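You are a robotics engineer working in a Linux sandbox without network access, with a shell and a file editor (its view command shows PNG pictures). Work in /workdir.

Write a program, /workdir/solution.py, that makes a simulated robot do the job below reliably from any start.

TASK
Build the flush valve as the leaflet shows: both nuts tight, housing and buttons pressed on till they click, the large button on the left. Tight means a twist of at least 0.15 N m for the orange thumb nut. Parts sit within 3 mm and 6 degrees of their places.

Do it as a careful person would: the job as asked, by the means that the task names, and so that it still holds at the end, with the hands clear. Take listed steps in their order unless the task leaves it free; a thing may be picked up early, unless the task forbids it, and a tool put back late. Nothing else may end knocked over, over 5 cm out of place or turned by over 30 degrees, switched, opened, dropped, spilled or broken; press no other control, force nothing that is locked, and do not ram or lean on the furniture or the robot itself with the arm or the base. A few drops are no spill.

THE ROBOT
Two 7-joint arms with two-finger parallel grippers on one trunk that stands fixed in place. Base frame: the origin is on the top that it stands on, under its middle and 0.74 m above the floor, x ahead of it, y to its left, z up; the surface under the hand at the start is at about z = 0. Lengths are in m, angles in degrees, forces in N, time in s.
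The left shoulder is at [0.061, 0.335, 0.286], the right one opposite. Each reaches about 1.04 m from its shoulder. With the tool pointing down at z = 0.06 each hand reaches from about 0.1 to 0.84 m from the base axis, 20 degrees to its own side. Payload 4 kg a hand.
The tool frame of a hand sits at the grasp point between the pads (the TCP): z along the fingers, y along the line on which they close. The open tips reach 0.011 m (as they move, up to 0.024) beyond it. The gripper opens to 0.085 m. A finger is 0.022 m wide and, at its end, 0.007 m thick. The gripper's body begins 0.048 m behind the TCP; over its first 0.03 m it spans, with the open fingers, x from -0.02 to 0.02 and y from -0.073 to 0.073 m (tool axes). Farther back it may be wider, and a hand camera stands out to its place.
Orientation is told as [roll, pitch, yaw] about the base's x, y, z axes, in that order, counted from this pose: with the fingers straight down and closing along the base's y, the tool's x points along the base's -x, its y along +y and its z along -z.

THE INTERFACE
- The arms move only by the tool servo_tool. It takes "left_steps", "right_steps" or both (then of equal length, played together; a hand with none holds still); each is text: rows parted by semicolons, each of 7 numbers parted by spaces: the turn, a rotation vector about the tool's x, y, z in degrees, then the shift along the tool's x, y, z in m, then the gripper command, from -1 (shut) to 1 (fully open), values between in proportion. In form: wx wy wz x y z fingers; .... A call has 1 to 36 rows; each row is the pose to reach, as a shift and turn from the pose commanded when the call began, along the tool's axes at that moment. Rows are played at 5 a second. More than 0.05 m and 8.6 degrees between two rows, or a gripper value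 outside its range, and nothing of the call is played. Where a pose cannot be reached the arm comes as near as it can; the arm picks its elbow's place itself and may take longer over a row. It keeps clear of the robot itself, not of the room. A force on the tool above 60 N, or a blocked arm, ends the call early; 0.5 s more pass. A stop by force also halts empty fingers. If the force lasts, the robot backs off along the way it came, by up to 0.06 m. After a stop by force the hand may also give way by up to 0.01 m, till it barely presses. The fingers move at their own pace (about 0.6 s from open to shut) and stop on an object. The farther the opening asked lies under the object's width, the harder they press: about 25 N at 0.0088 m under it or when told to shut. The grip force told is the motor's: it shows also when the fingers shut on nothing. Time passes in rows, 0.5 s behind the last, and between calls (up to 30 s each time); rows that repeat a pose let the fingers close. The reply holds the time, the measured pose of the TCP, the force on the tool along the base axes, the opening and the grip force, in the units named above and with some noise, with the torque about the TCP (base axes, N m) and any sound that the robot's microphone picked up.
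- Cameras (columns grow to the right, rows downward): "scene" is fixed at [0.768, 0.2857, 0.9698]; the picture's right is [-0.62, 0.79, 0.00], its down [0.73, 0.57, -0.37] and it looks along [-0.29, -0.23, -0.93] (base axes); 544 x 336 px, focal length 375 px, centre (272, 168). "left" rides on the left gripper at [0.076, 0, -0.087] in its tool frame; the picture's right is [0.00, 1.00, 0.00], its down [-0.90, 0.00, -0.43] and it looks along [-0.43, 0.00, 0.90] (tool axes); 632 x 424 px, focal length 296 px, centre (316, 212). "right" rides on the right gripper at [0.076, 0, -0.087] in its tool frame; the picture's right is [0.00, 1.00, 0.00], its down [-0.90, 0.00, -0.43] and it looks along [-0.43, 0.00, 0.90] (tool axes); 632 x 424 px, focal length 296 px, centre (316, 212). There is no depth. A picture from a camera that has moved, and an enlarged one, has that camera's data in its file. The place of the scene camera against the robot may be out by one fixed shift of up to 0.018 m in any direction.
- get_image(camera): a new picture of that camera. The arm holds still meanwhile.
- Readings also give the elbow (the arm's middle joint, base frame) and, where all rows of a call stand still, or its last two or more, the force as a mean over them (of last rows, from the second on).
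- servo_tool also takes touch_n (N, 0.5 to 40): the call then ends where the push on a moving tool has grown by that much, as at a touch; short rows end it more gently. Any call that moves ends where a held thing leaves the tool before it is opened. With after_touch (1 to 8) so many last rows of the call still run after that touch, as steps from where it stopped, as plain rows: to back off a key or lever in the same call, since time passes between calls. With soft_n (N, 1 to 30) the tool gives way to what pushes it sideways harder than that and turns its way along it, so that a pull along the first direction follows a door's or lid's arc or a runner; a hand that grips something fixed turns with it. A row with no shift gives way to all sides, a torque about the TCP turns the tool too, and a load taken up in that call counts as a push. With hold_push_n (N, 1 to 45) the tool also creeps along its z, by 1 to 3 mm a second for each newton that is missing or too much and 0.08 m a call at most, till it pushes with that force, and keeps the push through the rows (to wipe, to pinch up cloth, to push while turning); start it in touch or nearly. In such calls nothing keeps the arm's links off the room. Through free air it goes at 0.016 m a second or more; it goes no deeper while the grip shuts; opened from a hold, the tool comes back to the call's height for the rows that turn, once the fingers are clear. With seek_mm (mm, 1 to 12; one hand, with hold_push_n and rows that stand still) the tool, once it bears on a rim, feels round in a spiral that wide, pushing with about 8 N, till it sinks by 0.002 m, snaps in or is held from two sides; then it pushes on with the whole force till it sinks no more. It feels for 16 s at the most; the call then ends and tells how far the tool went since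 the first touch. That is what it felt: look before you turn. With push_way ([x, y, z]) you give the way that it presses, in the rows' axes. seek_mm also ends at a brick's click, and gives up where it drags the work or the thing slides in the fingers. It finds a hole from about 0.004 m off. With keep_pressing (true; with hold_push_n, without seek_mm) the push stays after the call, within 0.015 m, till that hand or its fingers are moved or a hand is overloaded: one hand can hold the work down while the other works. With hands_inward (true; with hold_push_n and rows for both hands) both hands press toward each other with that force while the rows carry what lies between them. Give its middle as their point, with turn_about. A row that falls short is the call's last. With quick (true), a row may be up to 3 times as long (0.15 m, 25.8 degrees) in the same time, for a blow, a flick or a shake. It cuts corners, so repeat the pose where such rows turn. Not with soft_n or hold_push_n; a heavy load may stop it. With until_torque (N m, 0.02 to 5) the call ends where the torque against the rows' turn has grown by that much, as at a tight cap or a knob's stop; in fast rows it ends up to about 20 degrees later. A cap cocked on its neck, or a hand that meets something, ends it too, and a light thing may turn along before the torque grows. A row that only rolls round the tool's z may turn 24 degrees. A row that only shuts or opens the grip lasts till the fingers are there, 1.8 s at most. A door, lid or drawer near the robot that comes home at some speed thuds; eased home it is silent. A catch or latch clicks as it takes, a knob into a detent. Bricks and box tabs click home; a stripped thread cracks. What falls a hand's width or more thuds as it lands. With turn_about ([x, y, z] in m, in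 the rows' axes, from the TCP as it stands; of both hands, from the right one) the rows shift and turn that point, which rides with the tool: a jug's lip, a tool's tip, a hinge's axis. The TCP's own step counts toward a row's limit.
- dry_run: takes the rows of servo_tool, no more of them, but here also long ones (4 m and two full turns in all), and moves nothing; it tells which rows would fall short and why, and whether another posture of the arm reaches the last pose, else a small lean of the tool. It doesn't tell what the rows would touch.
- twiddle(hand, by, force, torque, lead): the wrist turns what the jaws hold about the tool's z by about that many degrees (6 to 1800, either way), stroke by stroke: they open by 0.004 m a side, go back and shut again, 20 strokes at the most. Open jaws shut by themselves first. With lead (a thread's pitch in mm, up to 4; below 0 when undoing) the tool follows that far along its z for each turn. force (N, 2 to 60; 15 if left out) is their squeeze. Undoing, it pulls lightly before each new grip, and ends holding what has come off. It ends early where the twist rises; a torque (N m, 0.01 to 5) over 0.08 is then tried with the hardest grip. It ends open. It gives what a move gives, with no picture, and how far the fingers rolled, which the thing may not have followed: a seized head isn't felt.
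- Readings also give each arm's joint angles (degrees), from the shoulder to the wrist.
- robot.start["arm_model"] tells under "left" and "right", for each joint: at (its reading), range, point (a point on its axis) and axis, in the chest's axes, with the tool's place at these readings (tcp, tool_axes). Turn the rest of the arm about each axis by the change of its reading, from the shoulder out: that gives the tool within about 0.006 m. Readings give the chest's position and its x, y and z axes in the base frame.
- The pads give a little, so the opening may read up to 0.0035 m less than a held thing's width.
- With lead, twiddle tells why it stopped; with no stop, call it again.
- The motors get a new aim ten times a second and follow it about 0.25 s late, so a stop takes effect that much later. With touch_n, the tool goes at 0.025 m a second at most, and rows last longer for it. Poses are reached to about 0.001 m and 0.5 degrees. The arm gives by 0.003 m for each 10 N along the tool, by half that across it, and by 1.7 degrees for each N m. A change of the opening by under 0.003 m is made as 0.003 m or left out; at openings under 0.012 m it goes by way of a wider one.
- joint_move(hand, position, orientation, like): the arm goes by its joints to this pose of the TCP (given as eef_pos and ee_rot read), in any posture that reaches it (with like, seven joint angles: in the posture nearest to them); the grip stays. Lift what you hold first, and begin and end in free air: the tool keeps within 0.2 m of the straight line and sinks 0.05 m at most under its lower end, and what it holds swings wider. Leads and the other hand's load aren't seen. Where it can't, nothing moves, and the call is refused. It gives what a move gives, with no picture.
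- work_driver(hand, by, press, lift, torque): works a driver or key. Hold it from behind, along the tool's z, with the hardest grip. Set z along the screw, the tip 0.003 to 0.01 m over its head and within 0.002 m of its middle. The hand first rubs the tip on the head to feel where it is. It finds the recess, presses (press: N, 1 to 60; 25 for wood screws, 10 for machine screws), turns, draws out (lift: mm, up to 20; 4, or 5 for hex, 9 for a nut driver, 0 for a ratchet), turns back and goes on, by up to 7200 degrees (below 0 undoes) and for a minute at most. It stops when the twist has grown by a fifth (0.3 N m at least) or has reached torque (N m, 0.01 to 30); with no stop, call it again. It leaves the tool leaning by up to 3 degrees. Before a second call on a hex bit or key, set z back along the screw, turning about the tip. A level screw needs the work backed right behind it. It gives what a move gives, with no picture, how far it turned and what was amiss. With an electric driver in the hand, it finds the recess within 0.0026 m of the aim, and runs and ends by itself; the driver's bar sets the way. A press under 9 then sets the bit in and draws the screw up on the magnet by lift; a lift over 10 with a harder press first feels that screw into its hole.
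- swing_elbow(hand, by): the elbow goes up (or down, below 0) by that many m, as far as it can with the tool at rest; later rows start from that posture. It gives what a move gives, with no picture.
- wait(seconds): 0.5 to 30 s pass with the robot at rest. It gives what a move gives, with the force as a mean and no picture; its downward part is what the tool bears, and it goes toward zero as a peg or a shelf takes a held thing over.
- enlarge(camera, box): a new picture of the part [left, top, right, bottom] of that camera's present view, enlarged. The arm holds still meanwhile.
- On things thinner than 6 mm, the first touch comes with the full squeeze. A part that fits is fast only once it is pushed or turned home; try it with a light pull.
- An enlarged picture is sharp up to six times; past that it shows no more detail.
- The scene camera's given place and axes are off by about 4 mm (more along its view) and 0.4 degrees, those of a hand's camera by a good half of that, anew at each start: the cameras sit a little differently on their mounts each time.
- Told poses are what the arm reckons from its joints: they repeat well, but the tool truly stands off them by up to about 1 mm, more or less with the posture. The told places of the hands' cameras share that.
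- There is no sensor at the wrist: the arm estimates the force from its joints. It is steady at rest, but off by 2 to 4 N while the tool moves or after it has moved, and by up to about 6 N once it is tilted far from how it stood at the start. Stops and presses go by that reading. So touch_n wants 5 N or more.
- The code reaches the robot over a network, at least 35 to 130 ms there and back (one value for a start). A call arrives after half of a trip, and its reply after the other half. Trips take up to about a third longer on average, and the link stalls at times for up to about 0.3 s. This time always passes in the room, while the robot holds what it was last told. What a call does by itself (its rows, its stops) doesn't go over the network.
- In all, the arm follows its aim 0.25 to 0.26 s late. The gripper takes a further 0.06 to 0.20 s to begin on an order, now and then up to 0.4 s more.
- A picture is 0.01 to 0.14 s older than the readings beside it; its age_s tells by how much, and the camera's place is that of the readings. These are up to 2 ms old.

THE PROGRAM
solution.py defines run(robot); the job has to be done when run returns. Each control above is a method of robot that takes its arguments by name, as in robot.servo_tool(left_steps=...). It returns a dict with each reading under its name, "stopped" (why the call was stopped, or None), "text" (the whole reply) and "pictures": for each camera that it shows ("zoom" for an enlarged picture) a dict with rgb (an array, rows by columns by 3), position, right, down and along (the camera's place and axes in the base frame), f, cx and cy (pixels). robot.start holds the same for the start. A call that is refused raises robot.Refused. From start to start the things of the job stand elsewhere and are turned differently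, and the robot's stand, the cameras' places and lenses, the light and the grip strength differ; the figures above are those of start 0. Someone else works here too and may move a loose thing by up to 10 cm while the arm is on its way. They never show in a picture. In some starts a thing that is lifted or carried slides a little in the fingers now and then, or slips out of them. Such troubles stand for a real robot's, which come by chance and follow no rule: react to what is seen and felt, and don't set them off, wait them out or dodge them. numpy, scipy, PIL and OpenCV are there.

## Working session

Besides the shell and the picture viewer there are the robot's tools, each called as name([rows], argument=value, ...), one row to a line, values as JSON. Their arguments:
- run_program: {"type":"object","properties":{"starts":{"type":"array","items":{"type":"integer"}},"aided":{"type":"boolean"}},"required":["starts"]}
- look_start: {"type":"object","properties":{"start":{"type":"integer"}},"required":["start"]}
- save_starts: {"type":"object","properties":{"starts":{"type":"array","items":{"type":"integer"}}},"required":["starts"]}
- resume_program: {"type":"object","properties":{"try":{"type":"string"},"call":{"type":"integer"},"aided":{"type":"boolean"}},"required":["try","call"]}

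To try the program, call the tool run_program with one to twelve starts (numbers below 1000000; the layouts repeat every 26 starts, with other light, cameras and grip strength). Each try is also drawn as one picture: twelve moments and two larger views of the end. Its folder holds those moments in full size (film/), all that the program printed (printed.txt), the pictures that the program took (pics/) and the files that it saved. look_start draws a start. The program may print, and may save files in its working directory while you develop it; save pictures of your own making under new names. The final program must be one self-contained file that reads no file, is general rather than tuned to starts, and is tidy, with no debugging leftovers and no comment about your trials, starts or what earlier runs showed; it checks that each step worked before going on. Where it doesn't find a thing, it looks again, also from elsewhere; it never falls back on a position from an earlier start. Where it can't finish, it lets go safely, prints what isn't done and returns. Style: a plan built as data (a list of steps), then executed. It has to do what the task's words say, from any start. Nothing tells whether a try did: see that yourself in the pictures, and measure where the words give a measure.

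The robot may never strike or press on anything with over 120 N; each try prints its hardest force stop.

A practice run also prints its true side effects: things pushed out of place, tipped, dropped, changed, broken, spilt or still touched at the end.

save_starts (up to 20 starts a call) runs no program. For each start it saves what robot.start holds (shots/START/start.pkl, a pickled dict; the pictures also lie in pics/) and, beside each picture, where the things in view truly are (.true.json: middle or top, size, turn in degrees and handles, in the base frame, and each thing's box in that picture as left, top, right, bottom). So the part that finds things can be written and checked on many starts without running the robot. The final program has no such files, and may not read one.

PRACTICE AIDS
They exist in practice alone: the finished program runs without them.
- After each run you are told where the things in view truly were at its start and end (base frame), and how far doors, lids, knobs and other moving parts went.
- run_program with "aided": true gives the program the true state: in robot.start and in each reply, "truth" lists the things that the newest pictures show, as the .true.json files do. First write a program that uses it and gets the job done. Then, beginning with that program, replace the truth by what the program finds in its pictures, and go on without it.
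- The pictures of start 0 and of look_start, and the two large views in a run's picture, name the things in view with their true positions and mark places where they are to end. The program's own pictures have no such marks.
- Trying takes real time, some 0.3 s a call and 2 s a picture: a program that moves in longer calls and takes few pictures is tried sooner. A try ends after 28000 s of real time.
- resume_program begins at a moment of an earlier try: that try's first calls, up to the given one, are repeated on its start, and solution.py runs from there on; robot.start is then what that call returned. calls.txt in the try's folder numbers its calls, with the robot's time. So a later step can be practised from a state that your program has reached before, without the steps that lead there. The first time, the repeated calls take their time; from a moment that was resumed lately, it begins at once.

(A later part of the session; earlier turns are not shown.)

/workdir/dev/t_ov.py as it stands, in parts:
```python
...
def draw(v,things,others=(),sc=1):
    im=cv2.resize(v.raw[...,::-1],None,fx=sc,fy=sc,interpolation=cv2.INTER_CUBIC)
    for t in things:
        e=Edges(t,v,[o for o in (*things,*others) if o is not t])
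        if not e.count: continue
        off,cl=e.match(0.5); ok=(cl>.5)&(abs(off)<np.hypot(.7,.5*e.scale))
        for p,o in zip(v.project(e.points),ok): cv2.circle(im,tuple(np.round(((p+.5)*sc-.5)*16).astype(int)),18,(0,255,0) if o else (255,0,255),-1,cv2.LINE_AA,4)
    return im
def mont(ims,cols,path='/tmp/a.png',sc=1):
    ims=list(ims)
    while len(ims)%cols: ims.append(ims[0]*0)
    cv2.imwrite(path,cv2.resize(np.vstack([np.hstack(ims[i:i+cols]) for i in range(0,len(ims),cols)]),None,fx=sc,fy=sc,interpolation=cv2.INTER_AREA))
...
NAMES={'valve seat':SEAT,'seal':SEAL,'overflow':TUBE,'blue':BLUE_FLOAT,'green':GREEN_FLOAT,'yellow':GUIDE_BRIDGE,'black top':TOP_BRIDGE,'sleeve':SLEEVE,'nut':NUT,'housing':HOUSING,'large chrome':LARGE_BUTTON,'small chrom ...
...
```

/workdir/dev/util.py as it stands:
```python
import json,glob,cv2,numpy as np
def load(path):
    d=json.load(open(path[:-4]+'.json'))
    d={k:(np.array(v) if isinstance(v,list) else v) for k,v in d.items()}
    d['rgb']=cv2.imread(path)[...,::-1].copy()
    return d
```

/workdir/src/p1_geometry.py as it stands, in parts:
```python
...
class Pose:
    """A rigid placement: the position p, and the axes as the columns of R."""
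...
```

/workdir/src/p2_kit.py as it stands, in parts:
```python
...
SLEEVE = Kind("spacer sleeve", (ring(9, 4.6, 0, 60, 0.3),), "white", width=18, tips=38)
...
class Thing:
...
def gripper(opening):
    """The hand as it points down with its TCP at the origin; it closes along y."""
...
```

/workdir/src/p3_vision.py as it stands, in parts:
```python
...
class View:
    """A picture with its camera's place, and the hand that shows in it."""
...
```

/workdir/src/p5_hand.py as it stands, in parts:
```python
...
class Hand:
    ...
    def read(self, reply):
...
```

run_program(starts=[30,35,42], aided=true)

```text
start 30: the program crashed; ended at 210 s after 151 calls; force stops 0; side effects: fv sleeve0 is still touched; picture: runs/020_start30/film.png
truly, at the start (base frame, m): red valve seal middle [0.545, -0.08, 0.022], turned 90.0 degrees; grey overflow tube middle [0.375, -0.08, 0.085], turned 90.0 degrees; large blue float middle [0.46, -0.08, 0.025], turned 90.0 degrees; small green float middle [0.55, 0.205, 0.022], turned 90.0 degrees; yellow guide bridge middle [0.505, -0.197, 0.022], turned 180.0 degrees; black top bridge middle [0.505, 0.34, 0.03], turned 180.0 degrees; white spacer sleeve middle [0.375, -0.16, 0.04], turned 90.0 degrees; white spacer sleeve middle [0.375, -0.225, 0.04], turned 90.0 degrees; orange thumb nut middle [0.475, 0.2, 0.018], turned 90.0 degrees; orange thumb nut middle [0.475, 0.262, 0.018], turned 90.0 degrees; white button housing middle [0.38, 0.215, 0.024], turned 90.0 degrees; large chrome button middle [0.375, 0.293, 0.021], turned 90.0 degrees; small chrome button middle [0.375, 0.351, 0.021], turned 90.0 degrees; valve leaflet middle [0.167, -0.023, 0.133], turned 92.0 degrees; valve seat middle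 [0.46, 0.065, 0.099], turned 90.0 degrees; flush valve kit board middle [0.46, 0.065, 0.012], turned 90.0 degrees
truly, at the end (base frame, m): red valve seal middle [0.46, 0.065, 0.054], turned 45.0 degrees; grey overflow tube middle [0.46, 0.065, 0.114], turned 135.0 degrees; large blue float middle [0.46, 0.064, 0.076], turned 75.0 degrees; small green float middle [0.55, 0.205, 0.022], turned 90.0 degrees; yellow guide bridge middle [0.461, 0.065, 0.102], turned 90.0 degrees; black top bridge middle [0.505, 0.34, 0.03], turned 180.0 degrees; white spacer sleeve middle [0.375, -0.16, 0.04], turned 90.0 degrees; white spacer sleeve middle [0.375, -0.225, 0.04], turned 90.0 degrees; orange thumb nut middle [0.475, 0.2, 0.018], turned 90.0 degrees; orange thumb nut middle [0.475, 0.262, 0.018], turned 90.0 degrees; white button housing middle [0.38, 0.215, 0.024], turned 90.0 degrees; large chrome button middle [0.375, 0.293, 0.021], turned 90.0 degrees; small chrome button middle [0.375, 0.351, 0.021], turned 90.0 degrees; valve leaflet middle [0.167, -0.023, 0.133], turned 92.0 degrees; valve seat middle [0.46, 0.065, 0.099], turned 90.0 degrees; flush valve kit board middle [0.46, 0.065, 0.012], turned 90.0 degrees
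Traceback (most recent call last):
  File "solution.py", line 1143, in run
    _run(_Robot(robot))
    ~~~~^^^^^^^^^^^^^^^
  File "solution.py", line 1086, in run
    job.carry_out(step)
    ~~~~~~~~~~~~~^^^^^^
  File "solution.py", line 1120, in f
    try: r = g(*a, **k)
             ~^^^^^^^^^
  File "solution.py", line 1063, in carry_out
    hand = self.fetch(part)
  File "solution.py", line 908, in fetch
    self.regard_load(hand, hand.look(hand.held.hull))
    ~~~~~~~~~~~~~~~~^^^^^^^^^^^^^^^^^^^^^^^^^^^^^^^^^
  File "solution.py", line 1120, in f
    try: r = g(*a, **k)
             ~^^^^^^^^^
  File "solution.py", line 927, in regard_load
    raise Setback(f"the {held.kind.name} does not show between the fingers")
<run_path>.Setback: the spacer sleeve does not show between the fingers

start 35: the program crashed; ended at 410 s after 318 calls; force stops 0; side effects: none; picture: runs/020_start35/film.png
truly, at the start (base frame, m): red valve seal middle [0.545, -0.08, 0.022], turned 90.0 degrees; grey overflow tube middle [0.375, -0.08, 0.085], turned 90.0 degrees; large blue float middle [0.46, -0.08, 0.025], turned 90.0 degrees; small green float middle [0.55, 0.205, 0.022], turned 90.0 degrees; yellow guide bridge middle [0.505, -0.197, 0.022], turned 180.0 degrees; black top bridge middle [0.505, 0.34, 0.03], turned -180.0 degrees; white spacer sleeve middle [0.375, -0.16, 0.04], turned 90.0 degrees; white spacer sleeve middle [0.375, -0.225, 0.04], turned 90.0 degrees; orange thumb nut middle [0.475, 0.2, 0.018], turned 90.0 degrees; orange thumb nut middle [0.475, 0.262, 0.018], turned 90.0 degrees; white button housing middle [0.38, 0.215, 0.024], turned 90.0 degrees; large chrome button middle [0.375, 0.293, 0.021], turned 90.0 degrees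; small chrome button middle [0.375, 0.351, 0.021], turned 90.0 degrees; valve seat middle [0.46, 0.065, 0.099], turned 90.0 degrees; flush valve kit board middle [0.46, 0.065, 0.012], turned 90.0 degrees; orange towel middle [0.258, 0.52, 0.023], its own corners [[0.282, 0.564, 0.003], [0.149, 0.635, 0.011], [0.145, 0.569, 0.025], [0.395, 0.508, 0.003]], 26% lying open
truly, at the end (base frame, m): red valve seal middle [0.461, 0.065, 0.054], turned 135.0 degrees; grey overflow tube middle [0.461, 0.065, 0.114], turned 135.0 degrees; large blue float middle [0.461, 0.065, 0.076], turned 85.0 degrees; small green float middle [0.461, 0.065, 0.118], turned 135.0 degrees; yellow guide bridge middle [0.46, 0.066, 0.102], turned 90.0 degrees; black top bridge middle [0.46, 0.064, 0.142], turned 90.0 degrees; white spacer sleeve middle [0.375, -0.16, 0.04], turned 90.0 degrees; white spacer sleeve middle [0.375, -0.225, 0.04], turned 90.0 degrees; orange thumb nut middle [0.475, 0.2, 0.018], turned 90.0 degrees; orange thumb nut middle [0.475, 0.262, 0.018], turned 90.0 degrees; white button housing middle [0.38, 0.215, 0.024], turned 90.0 degrees; large chrome button middle [0.375, 0.293, 0.021], turned 90.0 degrees; small chrome button middle [0.375, 0.351, 0.021], turned 90.0 degrees; valve seat middle [0.46, 0.065, 0.099], turned 90.0 degrees; flush valve kit board middle [0.46, 0.065, 0.012], turned 90.0 degrees; bathroom cleaner spray middle [0.387, -0.672, 0.25], turned -8.0 degrees
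spacer sleeve: the spacer sleeve is not where it was
spacer sleeve: the spacer sleeve is not where it was
spacer sleeve: the spacer sleeve is not where it was
spacer sleeve: the spacer sleeve is not where it was
spacer sleeve: the spacer sleeve is not where it was
spacer sleeve: the spacer sleeve is not where it was
spacer sleeve: the spacer sleeve is not where it was
spacer sleeve: the spacer sleeve is not where it was
spacer sleeve: the spacer sleeve is not where it was
spacer sleeve: the spacer sleeve is not where it was
Traceback (most recent call last):
  File "solution.py", line 1143, in run
    _run(_Robot(robot))
    ~~~~^^^^^^^^^^^^^^^
  File "solution.py", line 1086, in run
    job.carry_out(step)
    ~~~~~~~~~~~~~^^^^^^
  File "solution.py", line 1120, in f
    try: r = g(*a, **k)
             ~^^^^^^^^^
  File "solution.py", line 1063, in carry_out
    hand = self.fetch(part)
  File "solution.py", line 883, in fetch
    yaw = roomiest(self.grips(part), opening, others, 180).yaw
          ~~~~~~~~^^^^^^^^^^^^^^^^^^^^^^^^^^^^^^^^^^^^^^^^
  File "solution.py", line 785, in roomiest
    return min((pose for pose in poses if 55 < pose.yaw % 360 < 305),
  File "solution.py", line 786, in <lambda>
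    key=lambda pose: crowding(pose, opening, things) + abs(pose.yaw % 360 - yaw) / 100)
                     ~~~~~~~~^^^^^^^^^^^^^^^^^^^^^^^
  File "solution.py", line 291, in crowding
    points = pose.local(thing.outline)
                        ^^^^^^^^^^^^^
AttributeError: 'NoneType' object has no attribute 'outline'

start 42: the program crashed; ended at 218 s after 150 calls; force stops 0; side effects: fv sleeve0 is still touched; picture: runs/020_start42/film.png
truly, at the start (base frame, m): red valve seal middle [0.545, -0.08, 0.022], turned 90.0 degrees; grey overflow tube middle [0.375, -0.08, 0.085], turned 90.0 degrees; large blue float middle [0.46, -0.08, 0.025], turned 90.0 degrees; small green float middle [0.55, 0.205, 0.022], turned 90.0 degrees; yellow guide bridge middle [0.505, -0.197, 0.022], turned 180.0 degrees; black top bridge middle [0.505, 0.34, 0.03], turned 180.0 degrees; white spacer sleeve middle [0.375, -0.16, 0.04], turned 90.0 degrees; white spacer sleeve middle [0.375, -0.225, 0.04], turned 90.0 degrees; orange thumb nut middle [0.475, 0.2, 0.018], turned 90.0 degrees; orange thumb nut middle [0.475, 0.262, 0.018], turned 90.0 degrees; white button housing middle [0.38, 0.215, 0.024], turned 90.0 degrees; large chrome button middle [0.375, 0.293, 0.021], turned 90.0 degrees; small chrome button middle [0.375, 0.351, 0.021], turned 90.0 degrees; valve leaflet middle [0.18, 0.009, 0.133], turned 85.0 degrees; valve seat middle [0.46, 0.065, 0.099], turned 90.0 degrees; flush valve kit board middle [0.46, 0.065, 0.012], turned 90.0 degrees
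truly, at the end (base frame, m): red valve seal middle [0.46, 0.064, 0.054], turned 44.0 degrees; grey overflow tube middle [0.46, 0.065, 0.114], turned 135.0 degrees; large blue float middle [0.461, 0.066, 0.076], turned 84.0 degrees; small green float middle [0.55, 0.205, 0.022], turned 90.0 degrees; yellow guide bridge middle [0.46, 0.065, 0.102], turned 90.0 degrees; black top bridge middle [0.505, 0.34, 0.03], turned 180.0 degrees; white spacer sleeve middle [0.375, -0.16, 0.04], turned 90.0 degrees; white spacer sleeve middle [0.375, -0.225, 0.04], turned 90.0 degrees; orange thumb nut middle [0.475, 0.2, 0.018], turned 90.0 degrees; orange thumb nut middle [0.475, 0.262, 0.018], turned 90.0 degrees; white button housing middle [0.38, 0.215, 0.024], turned 90.0 degrees; large chrome button middle [0.375, 0.293, 0.021], turned 90.0 degrees; small chrome button middle [0.375, 0.351, 0.021], turned 90.0 degrees; valve seat middle [0.46, 0.065, 0.099], turned 90.0 degrees; flush valve kit board middle [0.46, 0.065, 0.012], turned 90.0 degrees; valve leaflet middle [0.18, 0.009, 0.133], turned 85.0 degrees
Traceback (most recent call last):
  File "solution.py", line 1143, in run
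    _run(_Robot(robot))
    ~~~~^^^^^^^^^^^^^^^
  File "solution.py", line 1086, in run
    job.carry_out(step)
    ~~~~~~~~~~~~~^^^^^^
  File "solution.py", line 1120, in f
    try: r = g(*a, **k)
             ~^^^^^^^^^
  File "solution.py", line 1063, in carry_out
    hand = self.fetch(part)
  File "solution.py", line 908, in fetch
    self.regard_load(hand, hand.look(hand.held.hull))
    ~~~~~~~~~~~~~~~~^^^^^^^^^^^^^^^^^^^^^^^^^^^^^^^^^
  File "solution.py", line 1120, in f
    try: r = g(*a, **k)
             ~^^^^^^^^^
  File "solution.py", line 927, in regard_load
    raise Setback(f"the {held.kind.name} does not show between the fingers")
<run_path>.Setback: the spacer sleeve does not show between the fingers
```

```bash
cd /workdir; ls runs/020_start30; tail -n +27 runs/020_start30/log.txt | grep -v "seat True" | cut -c1-150 | head -90; echo; grep -E "see spacer" runs/020_start35/log.txt | head -9 | cut -c1-130;  grep -E "SURVEY" runs/020_*/log.txt
```

```text
calls.txt
film
film.png
log.txt
pics
printed.txt
rec.pkl
solution.py
99 #49     see seal True 0.84 at [459.4  65.6  71.6] tilt 0.7 err [-0.6  0.5 -1.9] truetilt 0
99 #49   load [ -0.  -19.5 -27.3] seen-est [ 0.7 -0.1 -1.2 -0.4 -0.8 -0. ] w 12.4
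100 #50   lined yaw 135 [459.5  64.7  49.5] off [ 0.1 -0.2]
101 #51      servo_tool 7 [445.6  50.9  80. ] F [-1.7 -2.2  6.4]   
101 #51   lower to 40.8 got 42.7 False
109 #58     see seal True 0.96 at [459.3  64.2  47.9] tilt 0.2 err [-0.7 -0.8 -2.6] truetilt 0
109 #58   inspect [-0.5  0.1 -1.6  0.1 -0.1 -0. ]
109 #58 DONE seal
112 #60     see overflow tube True 0.86 at [374.4 -80.4  10. ] tilt 0.0 err [-0.6 -0.4 -0.5] truetilt 0
114 #63     see overflow tube True 0.76 at [374.  -80.3  10. ] tilt 0.0 err [-1.  -0.3 -0.5] truetilt 0
117 #65      servo_tool 10 [374.2 -80.1 149.5] F [-2.1  1.   3.4]   
117 #66     see overflow tube True 0.69 at [374.2 -80.4  10.6] tilt 0.0 err [-0.8 -0.4  0.1] truetilt 0
118 #67   grip overflow tube yaw -180 [  -0.3    0.5 -139.1]
118 #68     see overflow tube True 0.72 at [373.2 -80.2   9.7] tilt 0.4 err [-1.3 -0.  -0.8] truetilt 0
118 #68   load [  -0.3    0.  -139.1] seen-est [ 1.2  0.4 -0.7  0.2 -0.4 -0. ] w 28.9
125 #75     see overflow tube True 0.67 at [459.7  63.8  73.8] tilt 0.1 err [-0.4 -0.   0.3] truetilt 0
125 #75   load [  -0.3    0.  -139.1] seen-est [-0.   0.5 -0.4  0.2 -0.1 -0. ] w 28.9
127 #77   lined yaw -135 [459.4  64.3  39. ] off [0.5 0.3]
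129 #78      servo_tool 7 [459.7  64.  184.3] F [-0.7 -1.1  1.9]   
129 #78   lower to 35.3 got 35.2 False
130 #79      servo_tool 8 [459.6  63.9 178.2] F [-0.8 -0.8  2.2] stopped in row 3 (right hand): the force {'stopped in row 3 (right hand)': "the force
130 #79   lower to 24.0 got 29.1 True
138 #86     see overflow tube True 0.75 at [459.5  64.1  38.8] tilt 0.2 err [-0.2 -0.8 -0.7] truetilt 0
138 #86   inspect [-0.2 -0.1 -0.2  0.2  0.  -0. ]
138 #86 DONE overflow tube
141 #88     see large float True 0.96 at [459.7 -80.9  10. ] tilt 0.0 err [-0.3 -0.9  0. ] truetilt 0
144 #91     see large float True 0.84 at [459.8 -80.5  10. ] tilt 0.0 err [-0.2 -0.5  0. ] truetilt 0
146 #93      servo_tool 10 [459.9 -80.3  47.6] F [ 0.7 -0.5  2.1]   
146 #94     see large float True 0.81 at [459.8 -80.6   9.7] tilt 0.0 err [-0.2 -0.6 -0.3] truetilt 0
148 #95   grip large float yaw 150 [  0.6   0.3 -38.3]
148 #96     see large float True 0.87 at [458.9 -79.8   8.8] tilt 0.9 err [-0.9  0.1 -1.2] truetilt 0
148 #96   load [  0.6   0.  -38.3] seen-est [ 0.7  0.1 -0.5 -0.1 -0.9  0. ] w 54.0
155 #103     see large float True 0.83 at [459.5  65.1 205.8] tilt 1.0 err [-0.3 -0.1 -1.2] truetilt 0
155 #103   load [  0.6   0.  -38.3] seen-est [ 0.7  0.2 -0.1  0.2 -0.9 -0. ] w 54.0
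156 #104   lined yaw 135 [460.1  64.7  60.7] off [ 0.2 -0. ]
157 #105      servo_tool 7 [460.9  63.9 216.6] F [-0.4 -0.7  2.1]   
157 #105   lower to 168.0 got 168.3 False
161 #106      servo_tool 8 [460.9  63.2 146.3] F [-0.9  0.1  1.6]   
161 #106   lower to 98.0 got 98.0 False
168 #113     see large float True 0.87 at [459.5  63.7  60. ] tilt 0.5 err [-0.3 -0.3 -1. ] truetilt 0
168 #113   inspect [-1.   0.6 -0.7  0.5  0.1 -0. ]
168 #113 DONE large float
170 #115     see guide bridge True 0.98 at [ 504.2 -197.3   18. ] tilt 0.0 err [-0.8 -0.3 -0. ] truetilt 0
173 #118     see guide bridge True 0.97 at [ 504.4 -197.2   18. ] tilt 0.0 err [-0.6 -0.2 -0. ] truetilt 0
175 #120      servo_tool 10 [ 503.8 -197.6   38.1] F [-0.4  0.1  2.8]   
175 #121     see guide bridge True 0.95 at [ 504.2 -197.2   17.5] tilt 0.0 err [-0.8 -0.2 -0.5] truetilt 0
177 #122   grip guide bridge yaw -180 [ -0.2  -0.4 -21.2]
177 #123     see guide bridge True 0.94 at [ 504.  -197.5   17.2] tilt 0.1 err [-1.  -0.5 -0.8] truetilt 0
177 #123   load [ -0.2   0.  -21.2] seen-est [-0.1  0.2 -0.2  0.2  0.1 -0. ] w 44.0
186 #130     see guide bridge True 0.91 at [460.2  64.5 207. ] tilt 0.5 err [ 0.2  0.5 -1. ] truetilt 0
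186 #130   load [ -0.2   0.  -21.2] seen-est [ 0.   0.3  0.1  0.4  0.1 -0. ] w 44.0
187 #131   lined yaw 90 [460.1  64.6  98. ] off [ 0.2 -0.4]
188 #132      servo_tool 7 [460.5  64.9 199.5] F [-1.8  0.1  2. ]   
188 #132   lower to 168.0 got 168.3 False
189 #133      servo_tool 8 [460.6  65.  194. ] F [-2.6  0.2  1.1] stopped in row 4 (right hand): the force {'stopped in row 4 (right hand)': "the forc
189 #133   lower to 115.0 got 162.8 True
192 #134      servo_tool 10 [460.5  64.7 146.5] F [-0.7 -0.6  1.7]   
192 #134   lower to 115.0 got 115.3 False
201 #141     see guide bridge True 0.92 at [460.3  64.5  96.9] tilt 0.5 err [-0.7 -0.5 -1.1] truetilt 0
201 #141   inspect [-0.2 -0.2 -1.1 -0.5  0.   0.1]
201 #141 DONE guide bridge
203 #143     see spacer sleeve True 0.91 at [ 375.  -160.3   10. ] tilt 0.0 err [ 0.  -0.3  0. ] truetilt 0
206 #146     see spacer sleeve True 0.87 at [ 375.4 -159.9   10. ] tilt 0.0 err [0.4 0.1 0. ] truetilt 0
209 #148      servo_tool 10 [ 374.4 -159.9   71.5] F [-1.   0.2  1.8]   
209 #149     see spacer sleeve True 0.84 at [ 374.6 -160.2    9.6] tilt 0.0 err [-0.4 -0.2 -0.4] truetilt 0
210 #150   grip spacer sleeve yaw -180 [ -0.5   0.1 -62. ]
210 #151     see spacer sleeve False 0.82 at [ 370.4 -160.     8.2] tilt 2.8 err [-3.1  0.1 -1.9] truetilt 1
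210 #151   ! regard_load Setback('the spacer sleeve does not show between the fingers')
210 #151   ! carry_out Setback('the spacer sleeve does not show between the fingers')

77 #32     see spacer sleeve True 0.63 at [ 375.4 -159.6   10. ] tilt 0.0 err [0.4 0.4 0. ] truetilt 0
77 #32     see spacer sleeve True 0.57 at [ 375.2 -224.6   10. ] tilt 0.0 err [ 0.2  0.4 -0. ] truetilt 0
213 #143     see spacer sleeve True 0.82 at [ 374.7 -160.1   10. ] tilt 0.0 err [-0.3 -0.1  0. ] truetilt 0
216 #146     see spacer sleeve True 0.77 at [ 375.6 -159.5   10. ] tilt 0.0 err [0.6 0.5 0. ] truetilt 0
219 #149     see spacer sleeve False 0.82 at [ 375.9 -159.7   10. ] tilt 0.0 err [0.9 0.3 0. ] truetilt 0
224 #154     see spacer sleeve True 0.68 at [ 375.2 -159.7   10. ] tilt 0.0 err [ 0.2  0.3 -0. ] truetilt 0
226 #156     see spacer sleeve True 0.74 at [ 374.9 -159.8   10. ] tilt 0.0 err [-0.1  0.2  0. ] truetilt 0
229 #159     see spacer sleeve True 0.81 at [ 375.7 -159.6   10. ] tilt 0.0 err [0.7 0.4 0. ] truetilt 0
232 #162     see spacer sleeve False 0.80 at [ 376.1 -159.7   10.3] tilt 0.0 err [1.1 0.3 0.3] truetilt 0
runs/020_start30/log.txt:36 #17 SURVEY left [-2.5  0.  -0.6  0.1  0.2  0. ] [460.2  65.8  10. ] 7
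runs/020_start30/log.txt:78 #32 SURVEY right [-2.  -2.2 -0.4  0.  -0.   0.1] [459.7  64.4  10. ] 13
runs/020_start35/log.txt:36 #17 SURVEY left [ 1.6  1.6  1.   0.  -0.1 -0.1] [460.4  65.1  10. ] 7
runs/020_start35/log.txt:77 #32 SURVEY right [ 2.3  2.4  1.8 -0.2 -0.1 -0.2] [460.3  65.5  10. ] 13
runs/020_start42/log.txt:35 #17 SURVEY left [-2.1  0.9 -2.6 -0.1  0.3  0.1] [460.   65.1  10. ] 7
runs/020_start42/log.txt:77 #32 SURVEY right [-0.9 -0.7  1.7  0.1 -0.   0.3] [460.1  64.8  10. ] 13
```

```bash
cd /workdir; cat >> dev/t_ov.py <<'EOF'
KINDS={k.name:k for k in NAMES.values()}
def record(run):
    R=pickle.load(open(f'runs/{run}/rec.pkl','rb')); F=[f for f in sorted(glob.glob(f'runs/{run}/pics/*.png')) if '/000_' not in f][-len(R):]
    for r,f in zip(R,F): r['f']=f
    return {r['n']:r for r in R}
def rview(r):
    pic=load(r['f']); v=View(pic,Pose(*r['mount']),Thing(gripper(r['w']),Pose(*r['pose']))); v.raw=pic['rgb']
    v.things=[Thing(KINDS[n],Pose(p,R)) for n,p,R in r['things']]
    v.held=r['load'] and Thing(KINDS[r['load'][0]],v.hand.pose@Pose(*r['load'][1:]))
    return v
EOF
cat > /tmp/x.py <<'EOF'
exec(open('dev/t_ov.py').read())
R=record('020_start30'); V=[rview(R[n]) for n in (49,68,75,130,151)]+[rview(R[149])]
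mont([draw(v,[v.held] if v.held else [t for t in v.things if t.kind is SLEEVE]) for v in V],3,sc=.9)
EOF
python3 /tmp/x.py
```

```text
(no output)
```

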